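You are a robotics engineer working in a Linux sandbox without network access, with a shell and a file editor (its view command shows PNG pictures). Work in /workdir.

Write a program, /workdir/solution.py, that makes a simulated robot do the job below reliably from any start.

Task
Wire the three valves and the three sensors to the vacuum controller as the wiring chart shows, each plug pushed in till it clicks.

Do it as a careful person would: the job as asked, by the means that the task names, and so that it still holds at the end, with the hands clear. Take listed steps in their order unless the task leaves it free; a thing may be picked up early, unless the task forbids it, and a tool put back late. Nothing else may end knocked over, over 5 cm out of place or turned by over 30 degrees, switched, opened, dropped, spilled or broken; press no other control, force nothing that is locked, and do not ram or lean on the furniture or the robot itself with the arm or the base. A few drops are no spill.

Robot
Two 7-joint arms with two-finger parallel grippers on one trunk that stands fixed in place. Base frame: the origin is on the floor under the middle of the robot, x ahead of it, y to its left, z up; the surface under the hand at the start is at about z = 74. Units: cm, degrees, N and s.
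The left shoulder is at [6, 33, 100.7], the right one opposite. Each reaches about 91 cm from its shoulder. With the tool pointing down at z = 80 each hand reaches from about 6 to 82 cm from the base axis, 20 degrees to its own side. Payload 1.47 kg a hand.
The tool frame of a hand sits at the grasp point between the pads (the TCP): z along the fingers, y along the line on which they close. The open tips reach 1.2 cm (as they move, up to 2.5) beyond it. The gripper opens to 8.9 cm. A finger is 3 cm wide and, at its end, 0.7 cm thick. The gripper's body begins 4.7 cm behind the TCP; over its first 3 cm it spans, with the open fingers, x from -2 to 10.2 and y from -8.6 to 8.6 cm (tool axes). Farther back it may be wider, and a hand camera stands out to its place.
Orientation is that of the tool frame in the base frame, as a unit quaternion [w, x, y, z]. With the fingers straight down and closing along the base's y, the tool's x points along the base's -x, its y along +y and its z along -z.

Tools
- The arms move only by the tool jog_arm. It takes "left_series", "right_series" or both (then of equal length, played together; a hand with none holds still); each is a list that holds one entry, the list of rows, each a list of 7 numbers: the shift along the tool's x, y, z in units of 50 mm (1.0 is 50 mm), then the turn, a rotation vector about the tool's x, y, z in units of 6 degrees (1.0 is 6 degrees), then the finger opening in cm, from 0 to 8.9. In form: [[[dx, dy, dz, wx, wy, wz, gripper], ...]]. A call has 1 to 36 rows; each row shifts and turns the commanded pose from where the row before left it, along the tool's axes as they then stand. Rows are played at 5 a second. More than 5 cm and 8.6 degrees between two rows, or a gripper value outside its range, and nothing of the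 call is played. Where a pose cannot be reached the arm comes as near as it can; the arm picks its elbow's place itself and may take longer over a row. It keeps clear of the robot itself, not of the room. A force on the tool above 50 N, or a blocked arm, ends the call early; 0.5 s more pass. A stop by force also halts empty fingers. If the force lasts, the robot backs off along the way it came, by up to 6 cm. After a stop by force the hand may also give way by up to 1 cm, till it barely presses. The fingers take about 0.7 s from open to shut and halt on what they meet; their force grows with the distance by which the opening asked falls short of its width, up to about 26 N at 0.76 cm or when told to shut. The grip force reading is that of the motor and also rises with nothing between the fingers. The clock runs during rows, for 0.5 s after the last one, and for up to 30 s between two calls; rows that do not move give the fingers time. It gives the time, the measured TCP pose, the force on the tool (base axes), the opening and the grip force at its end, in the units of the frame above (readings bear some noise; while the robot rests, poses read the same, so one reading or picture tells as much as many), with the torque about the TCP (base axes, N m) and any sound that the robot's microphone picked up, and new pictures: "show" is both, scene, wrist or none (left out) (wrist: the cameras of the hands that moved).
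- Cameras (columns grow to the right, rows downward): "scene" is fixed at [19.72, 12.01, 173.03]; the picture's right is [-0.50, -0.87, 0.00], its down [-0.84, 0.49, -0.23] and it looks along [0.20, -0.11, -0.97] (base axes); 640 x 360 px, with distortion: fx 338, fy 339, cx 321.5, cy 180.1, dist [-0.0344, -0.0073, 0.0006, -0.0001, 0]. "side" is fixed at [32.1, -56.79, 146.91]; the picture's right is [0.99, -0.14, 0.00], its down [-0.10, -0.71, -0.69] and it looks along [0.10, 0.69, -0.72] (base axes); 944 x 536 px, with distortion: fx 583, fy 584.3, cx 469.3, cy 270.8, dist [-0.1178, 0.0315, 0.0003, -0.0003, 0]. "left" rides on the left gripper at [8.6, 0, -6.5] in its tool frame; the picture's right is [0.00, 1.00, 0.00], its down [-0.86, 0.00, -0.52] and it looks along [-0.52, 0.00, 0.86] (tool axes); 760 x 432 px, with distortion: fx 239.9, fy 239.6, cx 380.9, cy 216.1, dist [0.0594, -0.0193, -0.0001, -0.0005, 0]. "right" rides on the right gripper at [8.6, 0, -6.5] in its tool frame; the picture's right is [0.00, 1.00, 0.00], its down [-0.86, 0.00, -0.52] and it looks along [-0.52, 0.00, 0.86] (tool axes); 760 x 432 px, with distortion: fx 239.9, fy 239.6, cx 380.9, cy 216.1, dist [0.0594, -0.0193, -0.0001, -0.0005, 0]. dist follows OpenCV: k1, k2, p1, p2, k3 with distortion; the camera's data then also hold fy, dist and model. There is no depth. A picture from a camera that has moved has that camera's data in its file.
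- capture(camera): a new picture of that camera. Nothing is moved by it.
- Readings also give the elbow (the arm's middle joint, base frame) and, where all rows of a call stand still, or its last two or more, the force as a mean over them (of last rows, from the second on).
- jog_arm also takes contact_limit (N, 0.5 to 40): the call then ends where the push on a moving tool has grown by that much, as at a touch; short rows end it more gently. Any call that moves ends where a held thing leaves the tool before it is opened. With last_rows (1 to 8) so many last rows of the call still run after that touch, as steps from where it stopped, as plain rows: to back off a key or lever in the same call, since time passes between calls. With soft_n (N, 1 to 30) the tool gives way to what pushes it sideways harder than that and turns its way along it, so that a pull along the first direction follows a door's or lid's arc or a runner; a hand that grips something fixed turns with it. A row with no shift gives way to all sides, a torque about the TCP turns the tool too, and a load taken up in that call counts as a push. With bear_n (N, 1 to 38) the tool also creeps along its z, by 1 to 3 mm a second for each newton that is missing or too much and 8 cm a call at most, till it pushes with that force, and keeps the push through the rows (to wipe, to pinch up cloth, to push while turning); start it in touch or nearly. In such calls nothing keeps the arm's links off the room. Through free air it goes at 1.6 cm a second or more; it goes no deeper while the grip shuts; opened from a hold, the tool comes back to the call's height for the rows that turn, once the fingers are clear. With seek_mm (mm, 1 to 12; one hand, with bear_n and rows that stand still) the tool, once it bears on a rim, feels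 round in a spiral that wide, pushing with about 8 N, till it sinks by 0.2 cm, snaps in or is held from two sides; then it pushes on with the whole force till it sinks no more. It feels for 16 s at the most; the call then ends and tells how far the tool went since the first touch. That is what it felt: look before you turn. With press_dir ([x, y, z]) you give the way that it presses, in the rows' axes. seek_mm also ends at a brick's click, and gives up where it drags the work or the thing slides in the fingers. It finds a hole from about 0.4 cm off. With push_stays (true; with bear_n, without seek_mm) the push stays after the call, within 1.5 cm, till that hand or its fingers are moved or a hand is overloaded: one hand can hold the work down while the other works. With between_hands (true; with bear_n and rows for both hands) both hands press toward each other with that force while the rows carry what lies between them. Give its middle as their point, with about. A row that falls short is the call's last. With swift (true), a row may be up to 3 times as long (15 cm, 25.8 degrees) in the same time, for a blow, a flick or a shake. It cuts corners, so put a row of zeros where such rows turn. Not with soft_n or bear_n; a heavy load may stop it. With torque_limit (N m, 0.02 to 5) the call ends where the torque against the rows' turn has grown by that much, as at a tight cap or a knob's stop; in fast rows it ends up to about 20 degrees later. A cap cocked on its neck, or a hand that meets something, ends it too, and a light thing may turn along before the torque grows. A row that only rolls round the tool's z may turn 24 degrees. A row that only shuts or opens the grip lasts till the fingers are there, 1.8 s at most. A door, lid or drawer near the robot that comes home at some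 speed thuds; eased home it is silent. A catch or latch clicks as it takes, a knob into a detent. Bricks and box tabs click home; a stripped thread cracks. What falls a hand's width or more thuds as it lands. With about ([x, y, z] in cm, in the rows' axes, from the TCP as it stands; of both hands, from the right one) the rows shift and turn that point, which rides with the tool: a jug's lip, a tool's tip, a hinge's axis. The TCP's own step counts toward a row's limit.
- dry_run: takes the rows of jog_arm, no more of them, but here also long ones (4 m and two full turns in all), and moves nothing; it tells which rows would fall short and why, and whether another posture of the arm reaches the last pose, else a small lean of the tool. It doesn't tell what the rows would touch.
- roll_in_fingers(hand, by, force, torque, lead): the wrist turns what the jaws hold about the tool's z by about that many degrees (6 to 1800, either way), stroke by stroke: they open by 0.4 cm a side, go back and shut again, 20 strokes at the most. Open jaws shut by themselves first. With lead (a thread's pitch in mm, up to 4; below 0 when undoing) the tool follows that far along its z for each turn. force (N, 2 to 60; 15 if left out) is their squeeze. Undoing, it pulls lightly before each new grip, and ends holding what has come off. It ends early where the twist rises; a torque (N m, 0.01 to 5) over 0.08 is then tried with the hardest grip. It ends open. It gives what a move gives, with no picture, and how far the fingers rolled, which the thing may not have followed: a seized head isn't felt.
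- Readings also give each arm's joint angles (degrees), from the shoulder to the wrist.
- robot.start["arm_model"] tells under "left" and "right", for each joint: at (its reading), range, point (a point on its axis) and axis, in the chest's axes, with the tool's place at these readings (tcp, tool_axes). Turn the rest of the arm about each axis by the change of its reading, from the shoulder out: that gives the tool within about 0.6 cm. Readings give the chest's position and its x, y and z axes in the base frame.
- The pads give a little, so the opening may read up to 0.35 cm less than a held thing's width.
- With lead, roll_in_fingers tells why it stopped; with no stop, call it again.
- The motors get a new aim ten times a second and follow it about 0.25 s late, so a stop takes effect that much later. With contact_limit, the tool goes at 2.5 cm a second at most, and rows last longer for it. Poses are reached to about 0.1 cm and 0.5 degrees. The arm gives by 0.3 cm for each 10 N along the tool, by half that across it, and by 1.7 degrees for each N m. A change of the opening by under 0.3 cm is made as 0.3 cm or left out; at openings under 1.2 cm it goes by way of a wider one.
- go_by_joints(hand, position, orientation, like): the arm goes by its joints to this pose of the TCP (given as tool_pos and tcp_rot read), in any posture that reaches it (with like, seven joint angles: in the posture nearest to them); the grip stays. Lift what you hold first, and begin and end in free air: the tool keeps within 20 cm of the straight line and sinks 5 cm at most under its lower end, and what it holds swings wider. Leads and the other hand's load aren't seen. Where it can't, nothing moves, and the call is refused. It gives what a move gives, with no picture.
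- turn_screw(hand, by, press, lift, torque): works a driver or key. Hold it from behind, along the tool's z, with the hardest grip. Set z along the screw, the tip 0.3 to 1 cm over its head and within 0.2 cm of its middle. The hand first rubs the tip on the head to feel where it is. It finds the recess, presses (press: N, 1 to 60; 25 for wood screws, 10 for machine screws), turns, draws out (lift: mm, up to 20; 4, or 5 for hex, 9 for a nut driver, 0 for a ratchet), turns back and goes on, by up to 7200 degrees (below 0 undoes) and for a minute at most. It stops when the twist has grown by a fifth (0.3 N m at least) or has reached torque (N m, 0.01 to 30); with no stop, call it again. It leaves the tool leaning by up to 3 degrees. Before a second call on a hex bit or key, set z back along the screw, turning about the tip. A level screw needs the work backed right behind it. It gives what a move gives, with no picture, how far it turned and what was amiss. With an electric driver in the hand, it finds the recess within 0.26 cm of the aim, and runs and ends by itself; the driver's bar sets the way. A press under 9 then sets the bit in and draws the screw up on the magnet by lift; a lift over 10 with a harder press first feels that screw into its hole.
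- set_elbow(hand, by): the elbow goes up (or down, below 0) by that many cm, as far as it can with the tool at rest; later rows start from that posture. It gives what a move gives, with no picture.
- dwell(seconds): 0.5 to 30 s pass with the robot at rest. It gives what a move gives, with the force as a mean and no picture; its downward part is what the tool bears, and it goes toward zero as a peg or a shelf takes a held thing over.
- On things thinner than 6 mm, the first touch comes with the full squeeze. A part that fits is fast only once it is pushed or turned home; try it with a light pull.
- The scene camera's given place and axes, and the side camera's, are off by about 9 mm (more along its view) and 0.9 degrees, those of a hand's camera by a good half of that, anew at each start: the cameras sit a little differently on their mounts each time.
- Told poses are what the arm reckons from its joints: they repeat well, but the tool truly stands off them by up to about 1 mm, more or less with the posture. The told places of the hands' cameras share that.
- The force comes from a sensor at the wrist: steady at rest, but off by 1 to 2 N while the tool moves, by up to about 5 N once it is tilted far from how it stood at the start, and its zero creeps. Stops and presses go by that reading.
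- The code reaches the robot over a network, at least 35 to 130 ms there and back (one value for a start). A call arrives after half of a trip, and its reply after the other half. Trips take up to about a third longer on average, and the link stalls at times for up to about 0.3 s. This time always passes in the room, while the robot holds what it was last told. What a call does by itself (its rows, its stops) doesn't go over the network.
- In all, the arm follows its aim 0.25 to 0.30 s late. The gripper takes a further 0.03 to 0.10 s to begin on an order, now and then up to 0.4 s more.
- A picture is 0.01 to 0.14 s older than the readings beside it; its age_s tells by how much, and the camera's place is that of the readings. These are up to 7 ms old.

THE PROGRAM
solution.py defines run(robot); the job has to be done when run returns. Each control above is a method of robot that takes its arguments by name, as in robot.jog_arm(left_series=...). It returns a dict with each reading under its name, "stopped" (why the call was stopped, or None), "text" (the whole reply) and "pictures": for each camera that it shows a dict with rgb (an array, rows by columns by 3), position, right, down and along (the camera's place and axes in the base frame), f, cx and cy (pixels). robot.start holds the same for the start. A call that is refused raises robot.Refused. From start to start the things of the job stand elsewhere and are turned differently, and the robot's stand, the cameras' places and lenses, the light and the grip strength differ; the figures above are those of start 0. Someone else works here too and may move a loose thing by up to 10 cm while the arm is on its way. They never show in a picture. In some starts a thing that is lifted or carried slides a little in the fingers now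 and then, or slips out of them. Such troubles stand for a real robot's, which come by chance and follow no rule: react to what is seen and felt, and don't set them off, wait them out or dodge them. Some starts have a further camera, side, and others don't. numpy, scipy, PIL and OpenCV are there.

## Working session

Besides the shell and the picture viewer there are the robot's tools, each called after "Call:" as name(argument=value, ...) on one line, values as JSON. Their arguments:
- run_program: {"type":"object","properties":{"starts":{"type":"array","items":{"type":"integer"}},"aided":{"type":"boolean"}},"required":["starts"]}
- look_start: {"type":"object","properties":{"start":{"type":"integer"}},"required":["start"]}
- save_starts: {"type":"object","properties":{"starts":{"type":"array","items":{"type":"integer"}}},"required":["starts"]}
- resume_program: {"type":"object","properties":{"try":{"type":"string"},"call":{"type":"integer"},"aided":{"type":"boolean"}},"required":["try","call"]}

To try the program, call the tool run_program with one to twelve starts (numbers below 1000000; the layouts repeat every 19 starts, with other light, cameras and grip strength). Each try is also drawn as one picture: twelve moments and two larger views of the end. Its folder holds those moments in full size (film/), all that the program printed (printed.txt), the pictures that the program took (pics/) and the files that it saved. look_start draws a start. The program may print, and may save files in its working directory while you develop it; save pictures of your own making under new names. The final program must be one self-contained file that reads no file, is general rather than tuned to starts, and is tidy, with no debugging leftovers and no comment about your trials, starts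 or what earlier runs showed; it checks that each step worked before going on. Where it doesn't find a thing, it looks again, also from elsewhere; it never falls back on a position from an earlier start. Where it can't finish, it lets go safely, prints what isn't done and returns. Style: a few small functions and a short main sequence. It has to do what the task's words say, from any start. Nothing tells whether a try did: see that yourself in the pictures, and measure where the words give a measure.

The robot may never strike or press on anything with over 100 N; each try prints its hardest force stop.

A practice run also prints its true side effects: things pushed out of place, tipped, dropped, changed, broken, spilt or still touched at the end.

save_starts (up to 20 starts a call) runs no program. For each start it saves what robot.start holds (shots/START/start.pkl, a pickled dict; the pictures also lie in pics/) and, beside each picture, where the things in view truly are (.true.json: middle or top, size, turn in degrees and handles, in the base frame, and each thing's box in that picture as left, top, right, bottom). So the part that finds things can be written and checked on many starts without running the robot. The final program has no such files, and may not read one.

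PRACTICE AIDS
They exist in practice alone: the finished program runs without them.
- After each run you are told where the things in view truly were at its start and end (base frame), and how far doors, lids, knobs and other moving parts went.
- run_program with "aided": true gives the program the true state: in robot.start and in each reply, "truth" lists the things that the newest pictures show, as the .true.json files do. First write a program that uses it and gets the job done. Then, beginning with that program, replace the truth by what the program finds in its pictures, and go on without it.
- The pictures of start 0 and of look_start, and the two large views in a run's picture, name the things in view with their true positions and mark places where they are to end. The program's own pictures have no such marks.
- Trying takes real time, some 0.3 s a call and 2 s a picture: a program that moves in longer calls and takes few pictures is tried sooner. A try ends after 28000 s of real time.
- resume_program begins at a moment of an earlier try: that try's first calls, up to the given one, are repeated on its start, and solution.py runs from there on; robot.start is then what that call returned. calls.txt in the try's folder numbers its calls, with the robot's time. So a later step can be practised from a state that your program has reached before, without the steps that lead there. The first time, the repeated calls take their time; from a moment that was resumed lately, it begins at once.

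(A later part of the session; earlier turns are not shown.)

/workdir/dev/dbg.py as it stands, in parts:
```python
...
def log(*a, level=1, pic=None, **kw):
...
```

View /workdir/v/z.png

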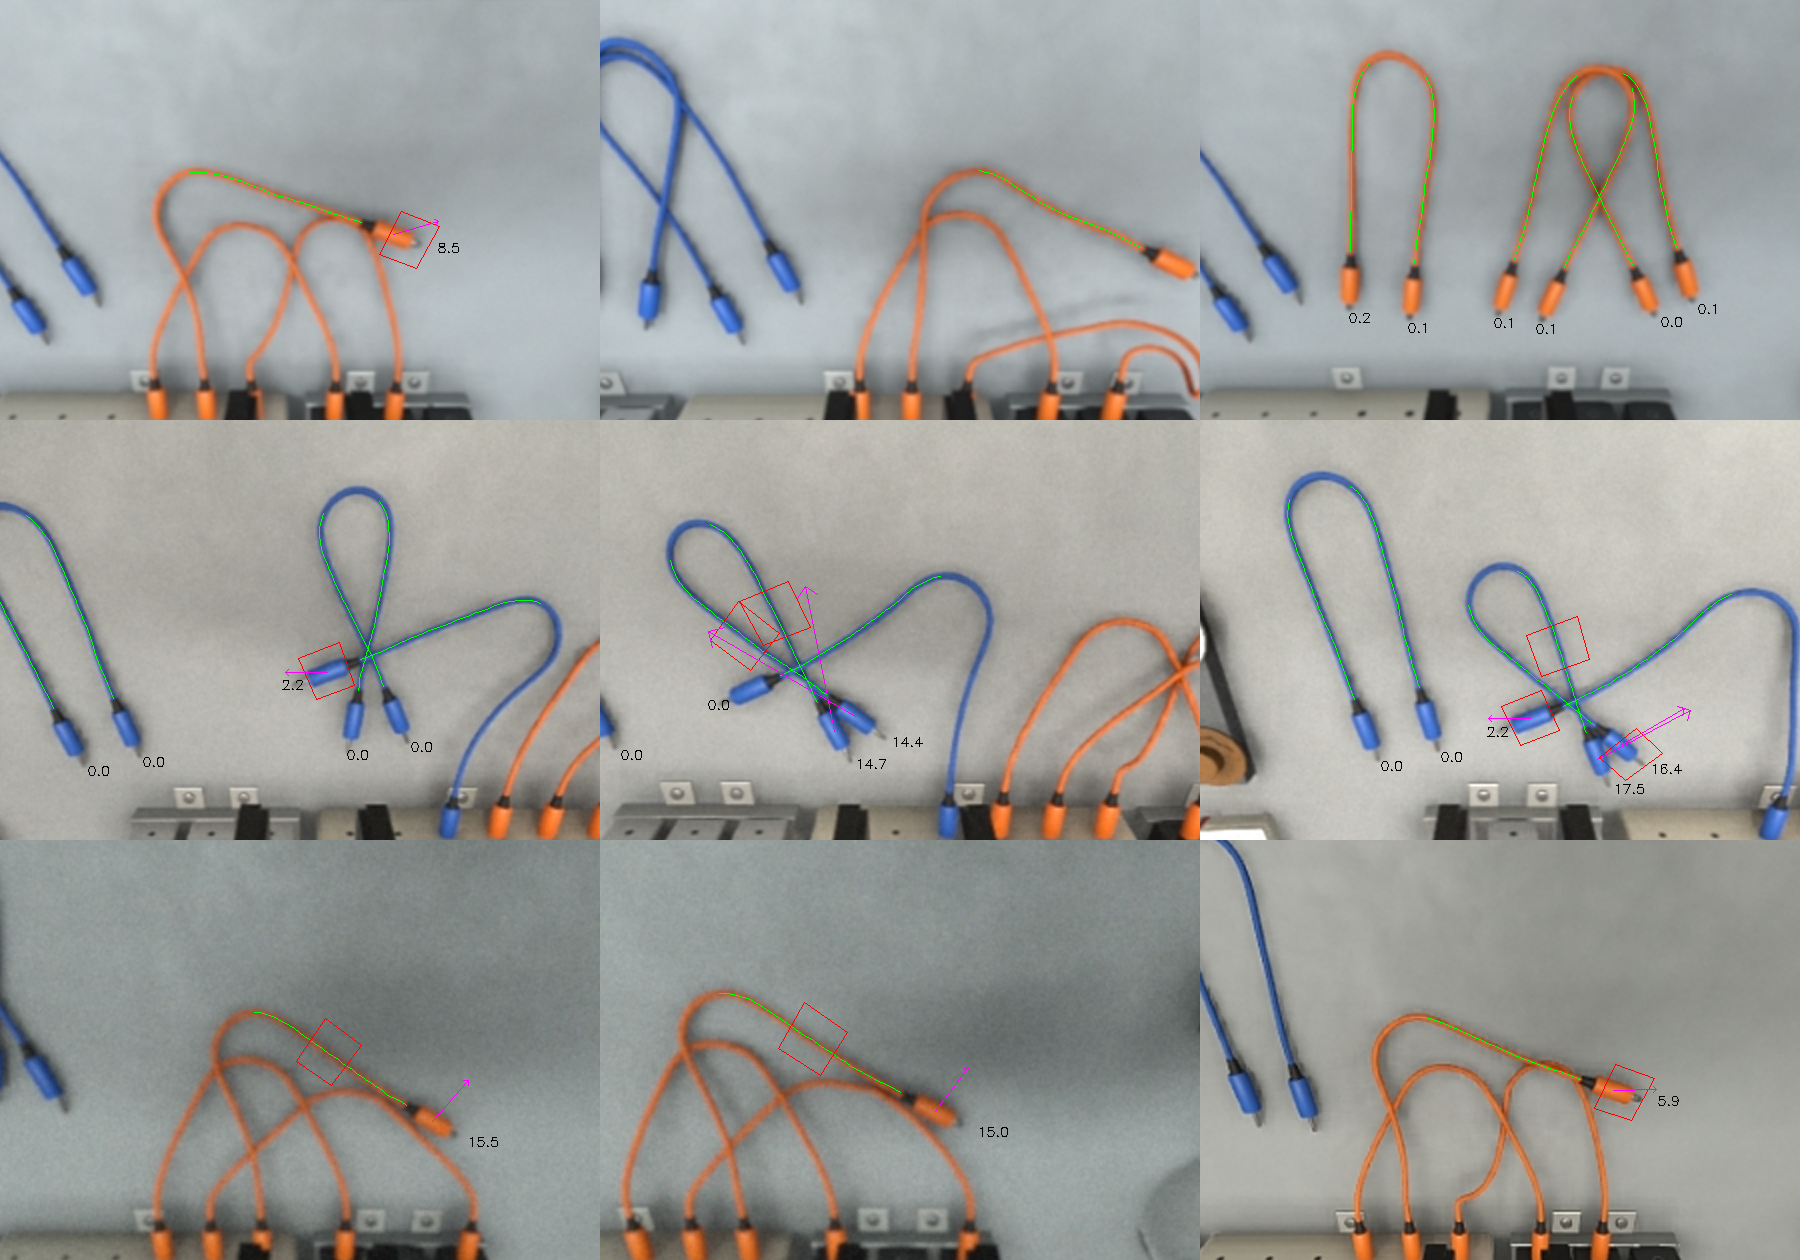

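Call:
run_program(starts=[4,11,16,8,1,2], aided=true)

```text
start 4: the program ran to its end; ended at 830 s after 431 calls; force stops 0; side effects: none; picture: runs/013_start4/film.png
truly, at the start (base frame, cm): orange lead middle [27.5, -8.3, 74.3]; orange plug middle [35.2, -2.9, 74.6], turned 111.0 degrees; orange plug middle [36.9, -7.2, 74.6], turned 111.0 degrees; orange lead middle [30.7, 3.6, 74.3]; orange plug middle [39.0, 8.3, 74.6], turned 106.0 degrees; orange plug middle [40.2, 3.9, 74.6], turned 106.0 degrees; orange lead middle [30.7, 23.2, 74.3]; orange plug middle [39.7, 20.3, 74.6], turned 58.0 degrees; orange plug middle [37.3, 16.4, 74.6], turned 58.0 degrees; blue lead middle [25.5, -11.9, 74.5]; blue plug middle [35.2, -11.5, 74.7], turned 83.0 degrees; blue plug middle [34.5, -15.4, 74.6], turned 81.0 degrees; blue lead middle [23.4, -23.5, 74.4]; blue plug middle [32.4, -22.1, 74.6], turned -76.0 degrees; blue plug middle [32.1, -26.6, 74.7], turned -116.0 degrees; blue lead middle [33.1, -35.0, 74.3]
truly, at the end (base frame, cm): orange lead middle [38.3, -0.2, 76.1]; orange plug middle [46.8, 6.8, 77.6], turned 91.0 degrees; orange plug middle [46.8, -7.1, 77.6], turned 90.0 degrees; orange lead middle [39.3, 6.4, 76.1]; orange plug middle [46.8, 16.2, 77.6], turned 90.0 degrees; orange plug middle [46.8, -3.3, 77.6], turned 90.0 degrees; orange lead middle [38.0, 6.0, 76.1]; orange plug middle [46.8, 11.5, 77.6], turned 90.0 degrees; orange plug middle [46.7, 0.5, 77.6], turned 90.0 degrees; blue lead middle [39.0, -20.1, 76.2]; blue plug middle [47.0, -10.9, 77.6], turned 90.0 degrees; blue plug middle [46.9, -29.5, 77.6], turned 90.0 degrees; blue lead middle [44.2, -18.0, 76.0]; blue plug middle [46.9, -24.8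, 77.6], turned -91.0 degrees; blue plug middle [47.0, -14.7, 77.6], turned -90.0 degrees; blue lead middle [38.5, -26.3, 76.2]

start 11: the program ran to its end; ended at 1339 s after 632 calls; force stops 0; side effects: none; picture: runs/013_start11/film.png
truly, at the start (base frame, cm): orange lead middle [33.2, 1.1, 74.3]; orange plug middle [40.0, 7.8, 74.6], turned 122.0 degrees; orange plug middle [42.2, 3.7, 74.6], turned 122.0 degrees; orange lead middle [31.1, 12.8, 74.3]; orange plug middle [39.1, 18.0, 74.6], turned 109.0 degrees; orange plug middle [40.6, 13.7, 74.6], turned 109.0 degrees; orange lead middle [23.8, 23.9, 74.3]; orange plug middle [33.3, 24.5, 74.6], turned 80.0 degrees; orange plug middle [32.4, 20.0, 74.6], turned 80.0 degrees; blue lead middle [30.9, -9.1, 74.8]; blue plug middle [39.6, -5.0, 74.6], turned -58.0 degrees; blue plug middle [39.7, -8.2, 74.7], turned -94.0 degrees; blue lead middle [26.0, -12.5, 74.3]; blue plug middle [35.7, -11.2, 74.6], turned 84.0 degrees; blue plug middle [35.1, -15.8, 74.6], turned 84.0 degrees; blue lead middle [31.5, -29.6, 74.3]
truly, at the end (base frame, cm): orange lead middle [35.9, 2.5, 75.3]; orange plug middle [39.6, 11.5, 74.7], turned 137.0 degrees; orange plug middle [46.7, 2.9, 77.5], turned 91.0 degrees; orange lead middle [37.9, 16.0, 75.9]; orange plug middle [46.8, 21.5, 77.6], turned 90.0 degrees; orange plug middle [46.6, 10.5, 77.5], turned 89.0 degrees; orange lead middle [23.8, 23.9, 74.3]; orange plug middle [33.3, 24.5, 74.6], turned 80.0 degrees; orange plug middle [32.4, 20.0, 74.6], turned 80.0 degrees; blue lead middle [37.7, -22.3, 75.4]; blue plug middle [47.0, -24.2, 77.6], turned -90.0 degrees; blue plug middle [43.6, -27.8, 74.7], turned -143.0 degrees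; blue lead middle [39.0, -10.1, 76.1]; blue plug middle [46.9, -0.9, 77.6], turned 91.0 degrees; blue plug middle [47.0, -19.5, 77.6], turned 89.0 degrees; blue lead middle [37.9, -9.7, 76.1]
The valves are not wired: 3 of their 6 plugs are not in
The sensors are not wired: 1 of their 6 plugs are not in

start 16: the program ran to its end; ended at 1360 s after 635 calls; force stops 0; side effects: none; picture: runs/013_start16/film.png
truly, at the start (base frame, cm): orange lead middle [29.0, 6.3, 74.3]; orange plug middle [37.7, 2.7, 74.6], turned 54.0 degrees; orange plug middle [35.1, -0.9, 74.6], turned 54.0 degrees; orange lead middle [26.7, 11.0, 74.5]; orange plug middle [36.0, 11.8, 74.6], turned 82.0 degrees; orange plug middle [35.7, 8.4, 74.7], turned 84.0 degrees; orange lead middle [27.9, 21.4, 74.3]; orange plug middle [37.0, 24.2, 74.6], turned 93.0 degrees; orange plug middle [37.3, 19.6, 74.6], turned 93.0 degrees; blue lead middle [26.2, -8.0, 74.3]; blue plug middle [35.8, -5.4, 74.6], turned 96.0 degrees; blue plug middle [35.4, -9.3, 74.6], turned 96.0 degrees; blue lead middle [23.2, -17.0, 74.4]; blue plug middle [32.3, -16.3, 74.6], turned -81.0 degrees; blue plug middle [31.6, -20.5, 74.8], turned -119.0 degrees; blue lead middle [31.8, -28.0, 74.3]
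truly, at the end (base frame, cm): orange lead middle [36.3, -1.0, 75.2]; orange plug middle [43.0, 5.8, 74.7], turned 116.0 degrees; orange plug middle [46.7, -2.1, 77.5], turned 91.0 degrees; orange lead middle [38.0, 11.0, 76.0]; orange plug middle [46.8, 16.5, 77.6], turned 90.0 degrees; orange plug middle [46.8, 5.5, 77.6], turned 89.0 degrees; orange lead middle [27.9, 21.4, 74.3]; orange plug middle [37.0, 24.2, 74.6], turned 93.0 degrees; orange plug middle [37.3, 19.6, 74.6], turned 93.0 degrees; blue lead middle [39.0, -15.2, 76.1]; blue plug middle [47.0, -5.9, 77.6], turned 91.0 degrees; blue plug middle [46.9, -24.5, 77.6], turned 89.0 degrees; blue lead middle [43.0, -13.3, 76.2]; blue plug middle [47.0, -19.8, 77.6], turned -91.0 degrees; blue plug middle [46.9, -9.7, 77.6], turned -91.0 degrees; blue lead middle [38.5, -21.4, 76.1]
The valves are not wired: 3 of their 6 plugs are not in

start 8: the program ran to its end; ended at 751 s after 422 calls; force stops 0; side effects: none; picture: runs/013_start8/film.png
truly, at the start (base frame, cm): orange lead middle [34.4, -3.2, 74.3]; orange plug middle [43.9, -2.7, 74.6], turned 79.0 degrees; orange plug middle [43.0, -7.2, 74.6], turned 79.0 degrees; orange lead middle [35.0, 8.8, 74.5]; orange plug middle [44.1, 7.9, 74.6], turned 70.0 degrees; orange plug middle [43.5, 4.4, 74.6], turned 75.0 degrees; orange lead middle [34.8, 12.3, 74.3]; orange plug middle [42.5, 17.7, 74.6], turned 115.0 degrees; orange plug middle [43.7, 14.9, 74.6], turned 119.0 degrees; blue lead middle [35.5, -18.0, 74.3]; blue plug middle [42.5, -12.1, 74.6], turned 111.0 degrees; blue plug middle [45.8, -16.6, 74.6], turned 107.0 degrees; blue lead middle [35.0, -20.5, 74.6]; blue plug middle [44.6, -21.8, 74.7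], turned 70.0 degrees; blue plug middle [43.1, -25.7, 74.6], turned 70.0 degrees; blue lead middle [27.8, -34.7, 74.3]
truly, at the end (base frame, cm): orange lead middle [43.3, -0.2, 75.9]; orange plug middle [51.7, 6.8, 77.6], turned 91.0 degrees; orange plug middle [51.8, -7.1, 77.6], turned 90.0 degrees; orange lead middle [42.9, 6.1, 76.3]; orange plug middle [51.8, 11.5, 77.6], turned 90.0 degrees; orange plug middle [51.7, 0.5, 77.6], turned 89.0 degrees; orange lead middle [44.1, 6.4, 76.3]; orange plug middle [51.6, 16.2, 77.6], turned 90.0 degrees; orange plug middle [51.7, -3.2, 77.6], turned 89.0 degrees; blue lead middle [44.0, -20.1, 76.3]; blue plug middle [52.0, -10.9, 77.6], turned 90.0 degrees; blue plug middle [52.0, -29.5, 77.6], turned 90.0 degrees; blue lead middle [42.9, -19.8, 76.0]; blue plug middle [52.0, -14.7, 77.6], turned 90.0 degrees; blue plug middle [52.0, -24.8, 77.6], turned 90.0 degrees; blue lead middle [43.4, -26.4, 76.4]

start 1: the program ran to its end; ended at 1126 s after 556 calls; force stops 0; side effects: none; picture: runs/013_start1/film.png
truly, at the start (base frame, cm): orange lead middle [37.7, 4.5, 74.3]; orange plug middle [47.0, 6.3, 74.6], turned 87.0 degrees; orange plug middle [46.8, 1.7, 74.6], turned 87.0 degrees; orange lead middle [44.5, 18.8, 74.3]; orange plug middle [53.2, 15.0, 74.6], turned 53.0 degrees; orange plug middle [50.4, 11.4, 74.6], turned 53.0 degrees; orange lead middle [41.9, 27.8, 74.3]; orange plug middle [51.0, 30.5, 74.6], turned 93.0 degrees; orange plug middle [51.2, 25.9, 74.6], turned 93.0 degrees; blue lead middle [44.3, -1.4, 74.3]; blue plug middle [54.1, -1.5, 74.6], turned 72.0 degrees; blue plug middle [52.7, -5.8, 74.6], turned 72.0 degrees; blue lead middle [39.3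, -11.5, 74.3]; blue plug middle [49.0, -11.1, 74.6], turned 79.0 degrees; blue plug middle [48.0, -15.6, 74.6], turned 79.0 degrees; blue lead middle [29.5, -19.7, 74.2]
truly, at the end (base frame, cm): orange lead middle [48.3, 9.9, 75.9]; orange plug middle [56.8, 16.8, 77.6], turned 90.0 degrees; orange plug middle [56.8, 2.9, 77.6], turned 90.0 degrees; orange lead middle [47.9, 15.9, 76.3]; orange plug middle [56.6, 21.5, 77.6], turned 91.0 degrees; orange plug middle [56.8, 10.5, 77.6], turned 90.0 degrees; orange lead middle [49.2, 16.4, 76.4]; orange plug middle [56.7, 26.2, 77.6], turned 90.0 degrees; orange plug middle [56.8, 6.7, 77.6], turned 89.0 degrees; blue lead middle [46.3, -2.2, 75.3]; blue plug middle [57.0, -0.9, 77.6], turned 90.0 degrees; blue plug middle [52.8, -9.5, 74.7], turned 55.0 degrees; blue lead middle [48.5, -16.4, 76.1]; blue plug middle [56.9, -8.5, 77.6], turned 91.0 degrees; blue plug middle [57.0, -24.2, 77.6], turned 90.0 degrees; blue lead middle [29.5, -19.7, 74.2]
The sensors are not wired: 3 of their 6 plugs are not in

start 2: the program ran to its end; ended at 825 s after 448 calls; force stops 0; side effects: none; picture: runs/013_start2/film.png
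truly, at the start (base frame, cm): orange lead middle [31.7, 0.3, 74.3]; orange plug middle [40.6, 3.7, 74.6], turned 97.0 degrees; orange plug middle [41.1, -0.9, 74.6], turned 97.0 degrees; orange lead middle [31.8, 7.8, 74.3]; orange plug middle [40.1, 12.5, 74.6], turned 105.0 degrees; orange plug middle [41.3, 8.0, 74.6], turned 105.0 degrees; orange lead middle [33.7, 19.5, 74.3]; orange plug middle [42.4, 23.1, 74.6], turned 98.0 degrees; orange plug middle [43.1, 18.5, 74.6], turned 98.0 degrees; blue lead middle [32.6, -6.7, 74.5]; blue plug middle [42.2, -5.3, 74.6], turned 85.0 degrees; blue plug middle [41.8, -9.7, 74.6], turned 83.0 degrees; blue lead middle [38.5, -12.2, 74.3]; blue plug middle [47.7, -15.0, 74.6], turned 60.0 degrees; blue plug middle [45.4, -19.0, 74.6], turned 60.0 degrees; blue lead middle [31.6, -26.6, 74.3]
truly, at the end (base frame, cm): orange lead middle [43.3, 4.8, 75.9]; orange plug middle [51.8, 11.8, 77.6], turned 90.0 degrees; orange plug middle [51.7, -2.1, 77.6], turned 90.0 degrees; orange lead middle [49.9, 11.6, 82.3]; orange plug middle [51.6, 16.5, 77.6], turned 91.0 degrees; orange plug middle [51.8, 5.5, 77.6], turned 90.0 degrees; orange lead middle [44.2, 11.4, 76.4]; orange plug middle [51.8, 21.2, 77.6], turned 91.0 degrees; orange plug middle [51.7, 1.7, 77.6], turned 89.0 degrees; blue lead middle [43.9, -15.0, 77.0]; blue plug middle [52.0, -5.9, 77.6], turned 90.0 degrees; blue plug middle [51.9, -24.5, 77.6], turned 89.0 degrees; blue lead middle [42.9, -14.9, 75.9]; blue plug middle [52.0, -9.7, 77.6], turned 90.0 degrees; blue plug middle [52.0, -19.8, 77.6], turned 90.0 degrees; blue lead middle [43.4, -21.3, 76.6]
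```

```bash
cd /workdir && cat > summ.py <<'E'
import sys,glob,re
run=sys.argv[1]; only=[a for a in sys.argv[2:] if a.isdigit()]
for d in sorted(glob.glob('/workdir/runs/%s_start*'%run),key=lambda d:int(d.split('start')[-1])):
    if only and d.split('start')[-1] not in only: continue
    try: L=[l for l in open(d+'/log.txt') if not l.startswith('#')]
    except FileNotFoundError: continue
    ok=sum('INSERT' in l and 'True' in l for l in L)
    peaks=[float(l.split('peak')[1]) for l in L if 'peak' in l]
    sec=[re.sub(r'\s+',' ',l.split('SECOND')[1].strip()) for l in L if 'SECOND' in l]
    print('==',d.split('/')[-1],'ok',ok,'calls',L[-1].split()[0],'peak',max(peaks or [0]),'shifts',sum('SHIFT' in l for l in L), '| '+' | '.join(re.sub(r'(\d\.\d)\d',r'\1',x) for x in sec) if '-s' in sys.argv else '')
    for l in L:
        if re.search(r'FAIL|STOPPED|SNAG|LOST|TOUCH|BAD|PUTBACK|SEEK|SHOVE|press False|NOTHING|WARN|chart None'+('|SHIFT|shifted' if '-v' in sys.argv else ''),l): print('  ',re.sub(r'\s+',' ',l.strip())[:110])
        m=re.search(r'margin (-?[\d.]+)',l)
        if m and float(m.group(1))<3: print('  ',l.strip()[:100])
E
python3 summ.py 013; grep -v '^#' runs/013_start11/log.txt | sed -n 48,85p | cut -c1-170
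```

```text
== 013_start1 ok 9 calls 554 peak 21.7 shifts 19 
   552 FAIL 3 of their 6 plugs are not in
== 013_start2 ok 12 calls 446 peak 22.9 shifts 5 
   155 RISE SNAG 17.27 [-1.2 -0.1 -3.7]
== 013_start4 ok 12 calls 429 peak 20.5 shifts 4 
== 013_start8 ok 12 calls 420 peak 22.4 shifts 3 
== 013_start11 ok 8 calls 632 peak 19.6 shifts 29 
   270 FAIL 3 of their 6 plugs are not in
   446 pinch [-0.02 0.07 0.57] TOUCH
   527 pinch [-0.12 0.02 1.21] TOUCH
   538 pinch [ 0.04 -0.01 1.26] TOUCH
   549 pinch [-0.01 0.01 1.13] TOUCH
   560 pinch [ 0.03 -0.02 1.13] TOUCH
   571 pinch [ 0.04 -0.02 1.34] TOUCH
   582 pinch [0.03 0. 1.28] TOUCH
   593 pinch [0.07 0.01 1.13] TOUCH
   604 pinch [0.05 0.03 1.37] TOUCH
   615 pinch [0.02 0.02 1.1 ] TOUCH
   626 pinch [-0.01 0.05 1.11] TOUCH
   632 FAIL 1 of their 6 plugs are not in
== 013_start16 ok 9 calls 633 peak 18.7 shifts 25 
   270 FAIL 3 of their 6 plugs are not in
  110   shifted [-1.94 -4.04  0.02] 28.85 0.56 [-0.1  0.1  0.2]
  114 [013_survey] survey 1 (1 3 5) [1. 1. 1.] 
  114   plugs 3 3 (([-15.78  19.02] -10) ([-14.96  23.53] -11) ([-3.38 10.03] 19)) 
  114   pairs ((0 3) (1 2)) [ 4.21 22.  ] margin 27.79
  114 SECOND 5 [-2.08  8.12] 19
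  116 [014_hover] hover [-3.99  9.91] 28 crowding [129.28 170.66  89.86] clutter 92.99 TRUE [-0.06 -0.1   0.1 ] dyaw -3 tilt 90
  116   SHIFT grip 17 of 33 move [-4. -4.] cost 0.35 0.13 clutter 0.00 0
  121   pinch [ 0.04  0.03 -0.  ] 
  122   width 0.33 [ 0.  -0.3  0.7]
  124   shifted [-3.88 -4.12 -0.01] 24.51 0.33 [ 0.2 -0.2  0.5]
  128 [015_survey] survey 2 (1 3 5) [1. 1. 1.] 
  128   plugs 3 3 (([-15.77  19.03] -9) ([-14.93  23.54] -10) ([-4.51 10.4 ] 23)) 
  128   pairs ((0 3) (1 2)) [ 2.59 22.  ] margin 29.41
  128 SECOND 5 [-3.21  8.49] 23
  130 [016_hover] hover [-4.68 10.27] 30 crowding [ 90.71 128.93  52.87] clutter 52.87 TRUE [-0.14 -0.    0.1 ] dyaw -1 tilt 90
  130   SHIFT grip 19 of 35 move [-4. -5.] cost 0.40 0.13 clutter 0.00 0
  135   pinch [-0.05  0.01 -0.01] 
  136   width 0.36 [-0.2 -0.1  0.4]
  138   shifted [-3.97 -4.98  0.05] 25.21 0.36 [ 0.2 -0.1  0.4]
  142 [017_survey] survey 3 (1 3 5) [1. 1. 1.] 
  142   plugs 3 3 (([-14.96  23.57] -10) ([-15.76  19.06] -9) ([-5.08 10.6 ] 28)) 
  142   pairs ((0 3) (1 2)) [ 2.94 22.  ] margin 29.06
  142 SECOND 5 [-3.78  8.69] 28
  144 [018_hover] hover [-5.25 10.44] 31 crowding [54.89 93.43 15.48] clutter 15.48 TRUE [-0.07 -0.01  0.1 ] dyaw -1 tilt 90
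  144   SHIFT grip 20 of 37 move [-3. -5.] cost 0.44 0.12 clutter 0.00 0
  149   pinch [ 0.05 -0.06  0.02] 
  150   width 0.33 [ 0.1 -0.5  0.9]
  152   shifted [-3.12 -4.95 -0.02] 28.74 0.33 [ 0.1 -0.3  0.4]
  156 [019_survey] survey 4 (1 3 5) [1. 1. 1.] 
  156   plugs 3 3 (([-14.93  23.51] -9) ([-15.84  19.02] -11) ([-5.23 10.41] 26)) 
  156   pairs ((0 3) (1 2)) [2.68 0.99] margin 50.33
  156 SECOND 5 [-3.93  8.5 ] 26
  158 [020_hover] hover [-5.35 10.34] 31 crowding [42.08 80.94 10.57] clutter 10.57 TRUE [-0.06 -0.02  0.1 ] dyaw -1 tilt 90
  158   SHIFT grip 16 of 36 move [-3. -5.] cost 0.37 0.12 clutter 0.00 0
  163   pinch [0.04 0.01 0.06] 
  164   width 0.33 [ 0.  -0.2  0.7]
  166   shifted [-2.98 -5.11 -0.06] 26.16 0.33 [-0.1 -0.2  0.3]
  170 [021_survey] survey 5 (1 3 5) [1. 1. 1.] 
```

```bash
cd /workdir && python3 recs.py 013_start11 4 1.0 crop=200,20,560,290 10 11 12 14 16 18 26 34 && grep -v '^#' runs/013_start11/log.txt | grep -E "hover|SHIFT|shifted" | sed -n 4,60p | cut -c1-130 | awk 'NR<=12 || NR>42'
```

```text
  102 [012_hover] hover [-6.3   9.35] 30 crowding [5.76 6.02 6.02] clutter 9.25 TRUE [ 0.1  -0.01  0.1 ] dyaw 1 tilt 90
  102   SHIFT grip 11 of 36 move [-2. -4.] cost 0.21 0.09 clutter 0.00 0
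  110   shifted [-1.94 -4.04  0.02] 28.85 0.56 [-0.1  0.1  0.2]
  116 [014_hover] hover [-3.99  9.91] 28 crowding [129.28 170.66  89.86] clutter 92.99 TRUE [-0.06 -0.1   0.1 ] dyaw -3 tilt 90
  116   SHIFT grip 17 of 33 move [-4. -4.] cost 0.35 0.13 clutter 0.00 0
  124   shifted [-3.88 -4.12 -0.01] 24.51 0.33 [ 0.2 -0.2  0.5]
  130 [016_hover] hover [-4.68 10.27] 30 crowding [ 90.71 128.93  52.87] clutter 52.87 TRUE [-0.14 -0.    0.1 ] dyaw -1 tilt 90
  130   SHIFT grip 19 of 35 move [-4. -5.] cost 0.40 0.13 clutter 0.00 0
  138   shifted [-3.97 -4.98  0.05] 25.21 0.36 [ 0.2 -0.1  0.4]
  144 [018_hover] hover [-5.25 10.44] 31 crowding [54.89 93.43 15.48] clutter 15.48 TRUE [-0.07 -0.01  0.1 ] dyaw -1 tilt 90
  144   SHIFT grip 20 of 37 move [-3. -5.] cost 0.44 0.12 clutter 0.00 0
  152   shifted [-3.12 -4.95 -0.02] 28.74 0.33 [ 0.1 -0.3  0.4]
  384 [049_hover] hover [ -8.59 -23.24] -60 crowding [0.  0.3 0.3] clutter 0.00
  413 [052_hover] hover [-10.14 -10.74] 50 crowding [13.22 13.68 13.6 ] clutter 13.22 TRUE [ 0.23 -0.01  0.04] dyaw -1 tilt 88
  413   SHIFT grip 21 of 37 move [-4. -7.] cost 0.43 0.16 clutter 0.03 0
  421   shifted [-4.09 -7.    0.03] 3.51 0.26 [ 0.3  0.3 -0.9]
  427 [054_hover] hover [-11.71 -21.93] 13 crowding [10.96 11.71  9.9 ] clutter 9.90 TRUE [ 0.23 -0.    0.04] dyaw -1 tilt 86
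  427   SHIFT grip 12 of 14 move [ 3. -7.] cost 0.78 0.15 clutter 0.30 0
  435   shifted [ 3.01 -6.88  0.03] 8.26 0.33 [ 0.2  0.4 -0.6]
  441 [056_hover] hover [ -9.68 -25.37] 33 crowding [7.85 7.98 8.21] clutter 7.85 TRUE [ 0.22 -0.02  0.04] dyaw -2 tilt 87
  441   SHIFT grip 0 of 26 move [0. 3.] cost 0.67 0.06 clutter 2.35 0
  452 [058_hover] hover [ -9.67 -25.37] 31 crowding [6.68 6.69 7.05] clutter 6.68 TRUE [ 0.2  -0.02  0.04] dyaw -0 tilt 88
  452   SHIFT grip 0 of 18 move [0. 3.] cost 0.30 0.06 clutter 1.11 0
  460   shifted [-0.05  3.04  0.01] -31.80 1.29 [ 0.   0.1 -1. ]
  466 [060_hover] hover [ -9.83 -22.54] 36 crowding [0.  0.3 0.3] clutter 0.00 TRUE [ 0.29 -0.   -0.06] dyaw 0 tilt 90
  494 [063_hover] hover [ -3.58 -28.76] -53 crowding [41.52 47.44 81.82] clutter 41.52 TRUE [0.28 0.02 0.04] dyaw 0 tilt 90
  494   SHIFT grip 24 of 36 move [-5.  0.] cost 0.85 0.13 clutter 0.35 0
```

View /workdir/v/z.png

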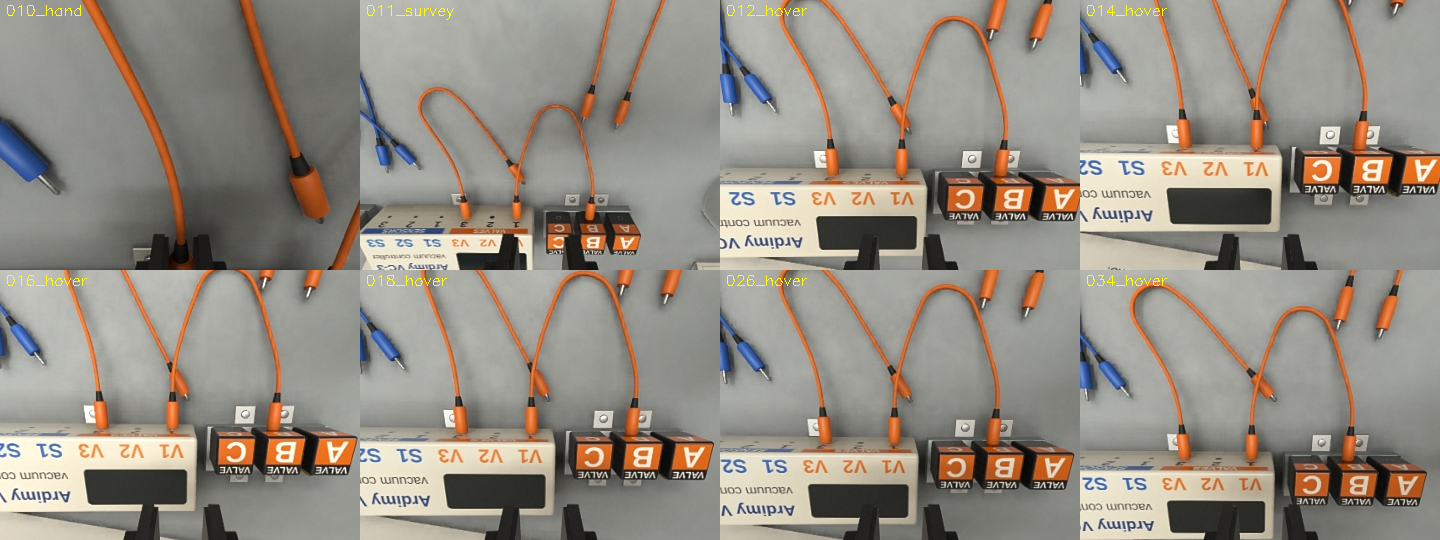

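```bash
cd /workdir && python3 recs.py 013_start11 3 0.9 crop=100,0,660,330 51 54 58 62 63 69 && cp v/z.png v/a.png && python3 recs.py 013_start1 3 0.9 crop=100,0,660,330 40 41 45 && cp v/z.png v/b.png && python3 -c "
import cv2,numpy as np
cv2.imwrite('v/z.png',np.vstack([cv2.imread('v/a.png'),cv2.imread('v/b.png')]))"; python3 summ.py 013 -s | grep == | cut -c1-330; grep -v '^#' runs/013_start11/log.txt | awk '$1>=494 && $1<=552' | grep -E "hover|SHIFT|shifted|pinch|turn|width" | cut -c1-120
```

```text
== 013_start1 ok 9 calls 554 peak 21.7 shifts 19 | 3 [-1.5 4.9] 7 | 5 [-3.4 6.7] 22 | 5 [-3.7 9.0] 31 | 5 [-3.6 8.9] 29 | 5 [-3.2 8.9] 27 | 5 [-4.1 9.3] 32 | 5 [-6.6 11.6] 48 | 4 [-7.1 16.3] 59 | 4 [-7.1 18.7] 66 | 8 [-6.9 9.0] 40 | 6 [-2.9 6.0] 15 | 6 [-4.2 7.4] 35 | 6 [-4.7 8.0] 39 | 6 [-4.7 6.8] 37 | 6 [-5.5 8.6] 44 | 6 [-4.1
== 013_start2 ok 12 calls 446 peak 22.9 shifts 5 | 3 [-9.9 9.2] 58 | 5 [-8.6 9.4] 53 | 5 [-6.6 8.4] 45 | 5 [-7.7 7.5] 52 | 4 [-9.2 16.7] 66 | 6 [-7.0 7.1] 13 | 6 [-1.6 4.6] 10 | 6 [-6.6 8.8] 37 | 6 [-5.5 7.2] 25 | 7 [-6.6 9.8] 43 | 8 [-9.9 15.2] 63
== 013_start4 ok 12 calls 429 peak 20.5 shifts 4 | 4 [-8.0 9.7] 48 | 5 [-8.7 9.4] 51 | 5 [-11.5 8.6] 70 | 5 [-11.5 6.3] 73 | 3 [-6.8 16.0] 56 | 3 [-9.7 16.9] 69 | 6 [-9.5 9.2] 54 | 9 [-9.8 6.5] 84 | 9 [-14.0 4.0] 119 | 8 [-7.3 15.9] 57
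== 013_start8 ok 12 calls 420 peak 22.4 shifts 3 | 3 [-5.9 8.2] 37 | 5 [-4.4 7.2] 27 | 5 [-4.2 9.4] 36 | 5 [-5.4 10.4] 41 | 5 [-7.4 13.0] 55 | 4 [-9.1 16.6] 66 | 7 [-9.1 8.1] 49 | 6 [-3.9 7.1] 26 | 8 [-12.3 16.4] 76
== 013_start11 ok 8 calls 632 peak 19.6 shifts 29 | 3 [-6.6 8.2] 37 | 5 [-4.9 7.4] 33 | 5 [-2.0 8.1] 19 | 5 [-3.2 8.4] 23 | 5 [-3.7 8.6] 28 | 5 [-3.9 8.5 ] 26 | 5 [-3.2 8.3] 27 | 5 [-4.2 8.8] 30 | 5 [-4.9 8.3] 34 | 5 [-4. 7.9] 27 | 5 [-3.8 8.2] 28 | 5 [-5.7 8.7] 36 | 5 [-6.7 8.7] 44 | 6 [-10.6 14.4] 61 | 7 [-7.2 17.6] 60 | 11 [-
== 013_start16 ok 9 calls 633 peak 18.7 shifts 25 | 3 [-7.4 9.0] 43 | 5 [-4.8 7.7 ] 36 | 5 [-2.9 7.5] 23 | 5 [-2.6 8.8] 23 | 5 [-2.9 8.6] 23 | 5 [-3.2 9.0] 22 | 5 [-3.9 9.0] 30 | 5 [-3.7 8.8] 28 | 5 [-2.9 8.4] 22 | 5 [-3.4 8.9] 26 | 5 [-3.7 8.9] 28 | 5 [-3.1 8.3] 22 | 5 [-5.6 9.1] 38 | 8 [-5.2 15.3] 53 | 6 [-4.2 7.0] 26 | 6 [-5.
  494 [063_hover] hover [ -3.58 -28.76] -53 crowding [41.52 47.44 81.82] clutter 41.52 TRUE [0.28 0.02 0.04] dyaw 0 tilt
  494   SHIFT grip 24 of 36 move [-5.  0.] cost 0.85 0.13 clutter 0.35 0
  499   pinch [-0.07  0.02 -0.04] 
  500   width 0.26 [ 0.   0.  -0.7]
  502   shifted [-5.07  0.1   0.01] 42.81 0.26 [ 0.4  0.2 -0.8]
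  508 [065_hover] hover [ -3.61 -27.93] -46 crowding [133.75  93.54 139.14] clutter 93.54 TRUE [0.18 0.13 0.04] dyaw -0 
  508   SHIFT grip 23 of 35 move [-5. -1.] cost 1.07 0.21 clutter 0.00 0
  513   pinch [-0.01  0.06  0.05] 
  514   width 0.26 [-0.3  0.1 -0.6]
  516   shifted [-5.04 -0.91  0.02] 45.27 0.26 [ 0.4  0.2 -0.6]
  522 [067_hover] hover [ -4.76 -28.6 ] -54 crowding [31.95 32.25 32.25] clutter 31.95 TRUE [0.24 0.03 0.04] dyaw 1 tilt
  522   SHIFT grip 1 of 37 move [-6.  0.] cost 0.34 0.25 clutter 0.00 0
  527   pinch [-0.12  0.02  1.21] TOUCH
  533 [069_hover] hover [ -4.77 -28.62] -53 crowding [28.4 28.7 28.7] clutter 28.40 TRUE [0.23 0.05 0.04] dyaw 0 tilt 90
  533   SHIFT grip 1 of 36 move [-6.  0.] cost 0.35 0.24 clutter 0.00 0
  538   pinch [ 0.04 -0.01  1.26] TOUCH
  544 [071_hover] hover [ -4.75 -28.61] -53 crowding [31.77 32.07 32.07] clutter 31.77 TRUE [0.23 0.03 0.04] dyaw 0 tilt
  544   SHIFT grip 2 of 36 move [-6.  0.] cost 0.45 0.24 clutter 0.00 0
  549   pinch [-0.01  0.01  1.13] TOUCH
```

View /workdir/v/z.png

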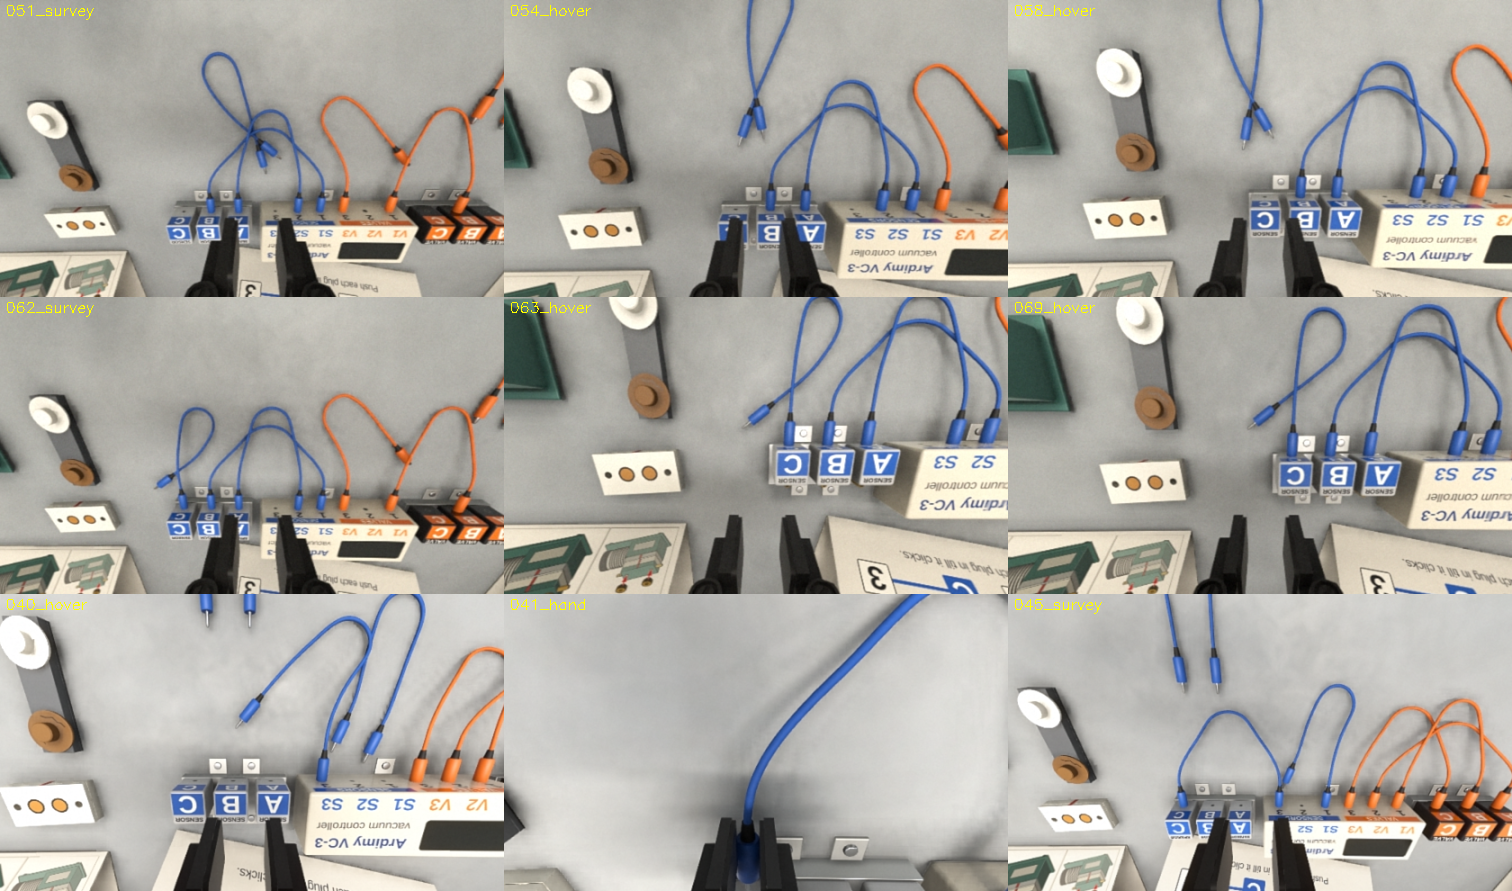

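```bash
cd /workdir && cat > shifts.py <<'E'
import sys,re,glob,numpy as np
for d in sorted(glob.glob('/workdir/runs/%s_start*'%sys.argv[1])):
    L=[l for l in open(d+'/log.txt') if not l.startswith('#')]
    prev=None; anch=False; cur=None
    for l in L:
        if 'SECOND' in l: anch=True
        if 'PLAN' in l: anch=False
        m=re.search(r'hover \[\s*(\S+)\s+(\S+)\s*\] (\S+)',l)
        if m:
            p=np.array([float(x) for x in m.groups()])
            if cur and cur.get('mv') is not None:
                dlt=p-cur['p']; u=cur['mv']/np.linalg.norm(cur['mv'])
                print(d.split('start')[-1],cur['n'],'A' if cur['a'] else '-','at',cur['p'].round(),'g',cur['g'],'mv',cur['mv'].round(),'got',dlt.round(1),'back %.1f'%(np.linalg.norm(cur['mv'])-dlt[:2]@u))
            cur=dict(p=p,a=anch,n=l.split()[0])
        m=re.search(r'SHIFT grip (\d+)',l)
        if m: cur['g']=int(m.group(1))
        m=re.search(r'shifted \[\s*(\S+)\s+(\S+)\s',l)
        if m: cur['mv']=np.array([float(x) for x in m.groups()])
        if 'INSERT' in l or 'FAIL' in l: cur=None
E
python3 shifts.py 013 | sed 's/  */ /g;s/\. / /g' | awk '$1!=16' | cut -c1-100
```

```text
1 77 - at [-11 1 -2.] g 29 mv [3 2.] got [ 2.7 0.3 -10 ] back 1.2
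1 118 A at [-5 9 24.] g 11 mv [-4 -3.] got [-0.6 2.2 9 ] back 5.9
1 132 A at [-5 11 33.] g 18 mv [-3 -5.] got [ 0.1 -0.1 -1 ] back 5.7
1 146 A at [-5 11 32.] g 18 mv [-3 -5.] got [ 0.4 -0.1 0 ] back 6.0
1 160 A at [-5 11 32.] g 18 mv [-4 -5.] got [-0.8 0.4 2 ] back 6.1
1 174 A at [-6 11 34.] g 26 mv [-3 4.] got [-2.4 2.5 16 ] back 1.5
1 241 A at [-9 22 59.] g 2 mv [0 3.] got [0 2.5 7 ] back 0.6
1 384 A at [ -4 -8 -19.] g 7 mv [-4 2.] got [ -1.2 -1.4 -17 ] back 4.1
1 398 A at [ -6 -9 -36.] g 10 mv [-3 3.] got [-0.6 -0.7 -3 ] back 4.2
1 412 A at [ -6 -10 -39.] g 10 mv [-2 4.] got [ 0 1.2 -1 ] back 3.4
1 426 A at [ -6 -9 -40.] g 8 mv [-3 2.] got [-0.8 -1.7 -5 ] back 3.9
1 440 A at [ -7 -10 -45.] g 13 mv [-2 4.] got [ 1.4 -0.4 7 ] back 5.4
1 454 A at [ -6 -11 -38.] g 17 mv [-4 4.] got [-1.2 -0.6 -6 ] back 5.3
1 468 A at [ -7 -12 -44.] g 14 mv [-2 5.] got [1.4 1.1 4 ] back 4.8
1 482 A at [ -5 -10 -40.] g 14 mv [-3 4.] got [ 0.6 -0 8 ] back 5.5
1 496 A at [ -5 -10 -32.] g 14 mv [-4 4.] got [ 0.1 -0.2 -1 ] back 5.9
1 510 A at [ -5 -11 -33.] g 16 mv [-4 5.] got [0.1 0.3 0 ] back 6.2
1 524 A at [ -5 -10 -33.] g 17 mv [-4 4.] got [ 0 -0.1 1 ] back 5.7
11 102 A at [-6 9 30.] g 11 mv [-2 -4.] got [ 2.3 0.6 -2 ] back 6.0
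11 116 A at [-4 10 28.] g 17 mv [-4 -4.] got [-0.7 0.4 2 ] back 5.4
11 130 A at [-5 10 30.] g 19 mv [-4 -5.] got [-0.6 0.2 1 ] back 6.1
11 144 A at [-5 10 31.] g 20 mv [-3 -5.] got [-0.1 -0.1 0 ] back 5.7
11 158 A at [-5 10 31.] g 16 mv [-3 -5.] got [ 0.5 -0.1 -2 ] back 6.1
11 172 A at [-5 10 29.] g 16 mv [-4 -5.] got [-0.9 0.4 4 ] back 6.2
11 186 A at [-6 11 33.] g 21 mv [-3 -5.] got [-0.4 -0.3 2 ] back 5.3
11 200 A at [-6 10 35.] g 20 mv [-2 -5.] got [ 0.6 -0.7 -4 ] back 5.0
11 214 A at [-6 10 31.] g 16 mv [-3 -4.] got [ 0.2 0.4 -1 ] back 5.5
11 228 A at [-5 10 30.] g 18 mv [-4 -4.] got [-1.8 0.4 13 ] back 4.7
11 242 A at [-7 10 43.] g 18 mv [-3 -4.] got [-0.9 0.2 2 ] back 4.6
11 344 - at [-9 -6 25.] g 27 mv [ 1 -7.] got [ 1 -20.2 -14 ] back -13.1
11 413 - at [-10 -11 50.] g 21 mv [-4 -7.] got [ -1.6 -11.2 -37 ] back -2.3
11 427 - at [-12 -22 13.] g 12 mv [ 3 -7.] got [ 2 -3.4 20 ] back 3.5
11 452 - at [-10 -25 31.] g 0 mv [-0 3.] got [-0.2 2.8 5 ] back 0.2
11 494 A at [ -4 -29 -53.] g 24 mv [-5 0.] got [-0 0.8 7 ] back 5.0
11 508 A at [ -4 -28 -46.] g 23 mv [-5 -1.] got [-1.2 -0.7 -8 ] back 3.9
2 103 A at [-10 11 53.] g 13 mv [ 0 -6.] got [ 2 -1 -9.] back 5.1
2 117 A at [-8 10 44.] g 11 mv [-2 -4.] got [-1 -0.9 9 ] back 3.3
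2 264 A at [ -8 -9 -28.] g 6 mv [0 4.] got [ 5.1 2.2 18 ] back 1.8
2 278 A at [ -3 -7 -10.] g 17 mv [-5 -4.] got [ -4.9 -4.2 -26 ] back 0.0
2 292 A at [ -8 -11 -36.] g 13 mv [-0 4.] got [ 1.1 1.7 11 ] back 2.3
4 105 A at [-10 11 53.] g 11 mv [-3 -4.] got [-2.9 -0.8 18 ] back 2.7
4 119 A at [-13 11 71.] g 6 mv [ 0 -3.] got [-0 -2.2 1 ] back 0.9
4 187 A at [-8 26 57.] g 0 mv [-3 1.] got [-2.9 0.8 12 ] back 0.2
4 331 A at [-11 -22 -85.] g 4 mv [-4 3.] got [ -4.2 2.4 -36 ] back 0.3
8 105 A at [-6 9 28.] g 11 mv [-3 -3.] got [0 2.1 8 ] back 5.9
8 119 A at [-6 11 36.] g 18 mv [-4 -5.] got [-1 1 6.] back 6.6
8 133 A at [-7 12 42.] g 1 mv [-2 3.] got [-1.9 2.7 14 ] back 0.3
```

```bash
cd /workdir && grep -v '^#' runs/013_start2/log.txt | awk '$1>=128 && $1<=175' | cut -c1-130; python3 recs.py 013_start2 3 1.0 crop=170,0,590,340 16 17 18 20 21 23
```

```text
  129 [015_survey] survey 2 (1 3 5) [1. 1. 1.] 
  129   plugs 3 3 (([-10.85  27.07] 9) ([-10.14  22.53] 8) ([-9.01  9.46] 52)) 
  129   pairs ((0 3) (1 2)) [ 2.63 -0.2 ] margin 51.57
  129 SECOND 5 [-7.7   7.53] 52
  131 [016_hover] hover [-9.01  9.49] 53 crowding [4.16 4.98 2.29] clutter 2.29 TRUE [ 0.07 -0.06  0.04] dyaw -2 tilt 90
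  136   pinch [-0.02  0.04  0.02] 
  137   width 1.26 [0.3 0.1 0.2]
  140   carried [ 0.01 -0.01  0.  ] [0.3 0.  0.3] 1.26 
  141 [017_hand] inhand -0.36 2.72 3.08 1.26 TRUE [-1.32 -0.02  2.  ] yaw 90.0 tilt 90
  152   press True [ 0.02 -0.03  0.03] [-21.1   0.2  -0.9] peak 22.30
  155   RISE SNAG 17.27 [-1.2 -0.1 -3.7]
  157 INSERT 2 True time 293.30
  159 [018_survey] survey 0 (1 2 3 5) [1. 1. 1. 1.] 
  159   plugs 2 2 (([-10.2   22.48] 7) ([-10.94  27.04] 9)) 
  159   pairs ((0 1)) [-0.14] margin 99.14
  159 PLAN 1 (0 4) [  8.87 -16.74   2.9 ] 0
  161 [019_hover] hover [-10.23  22.53] 10 crowding [0.  0.3 0.3] clutter 0.00 TRUE [ 0.1  -0.04  0.04] dyaw -2 tilt 90
  166   pinch [0.02 0.08 0.03] 
  167   width 1.29 [0.4 0.  0.4]
  170   carried [ 0.01  0.06 -0.03] [ 0.3  0.  -0.3] 1.29 
  171 [020_hand] inhand -0.68 2.38 3.06 1.29 TRUE [-1.    0.02  1.96] yaw 90.0 tilt 90
```

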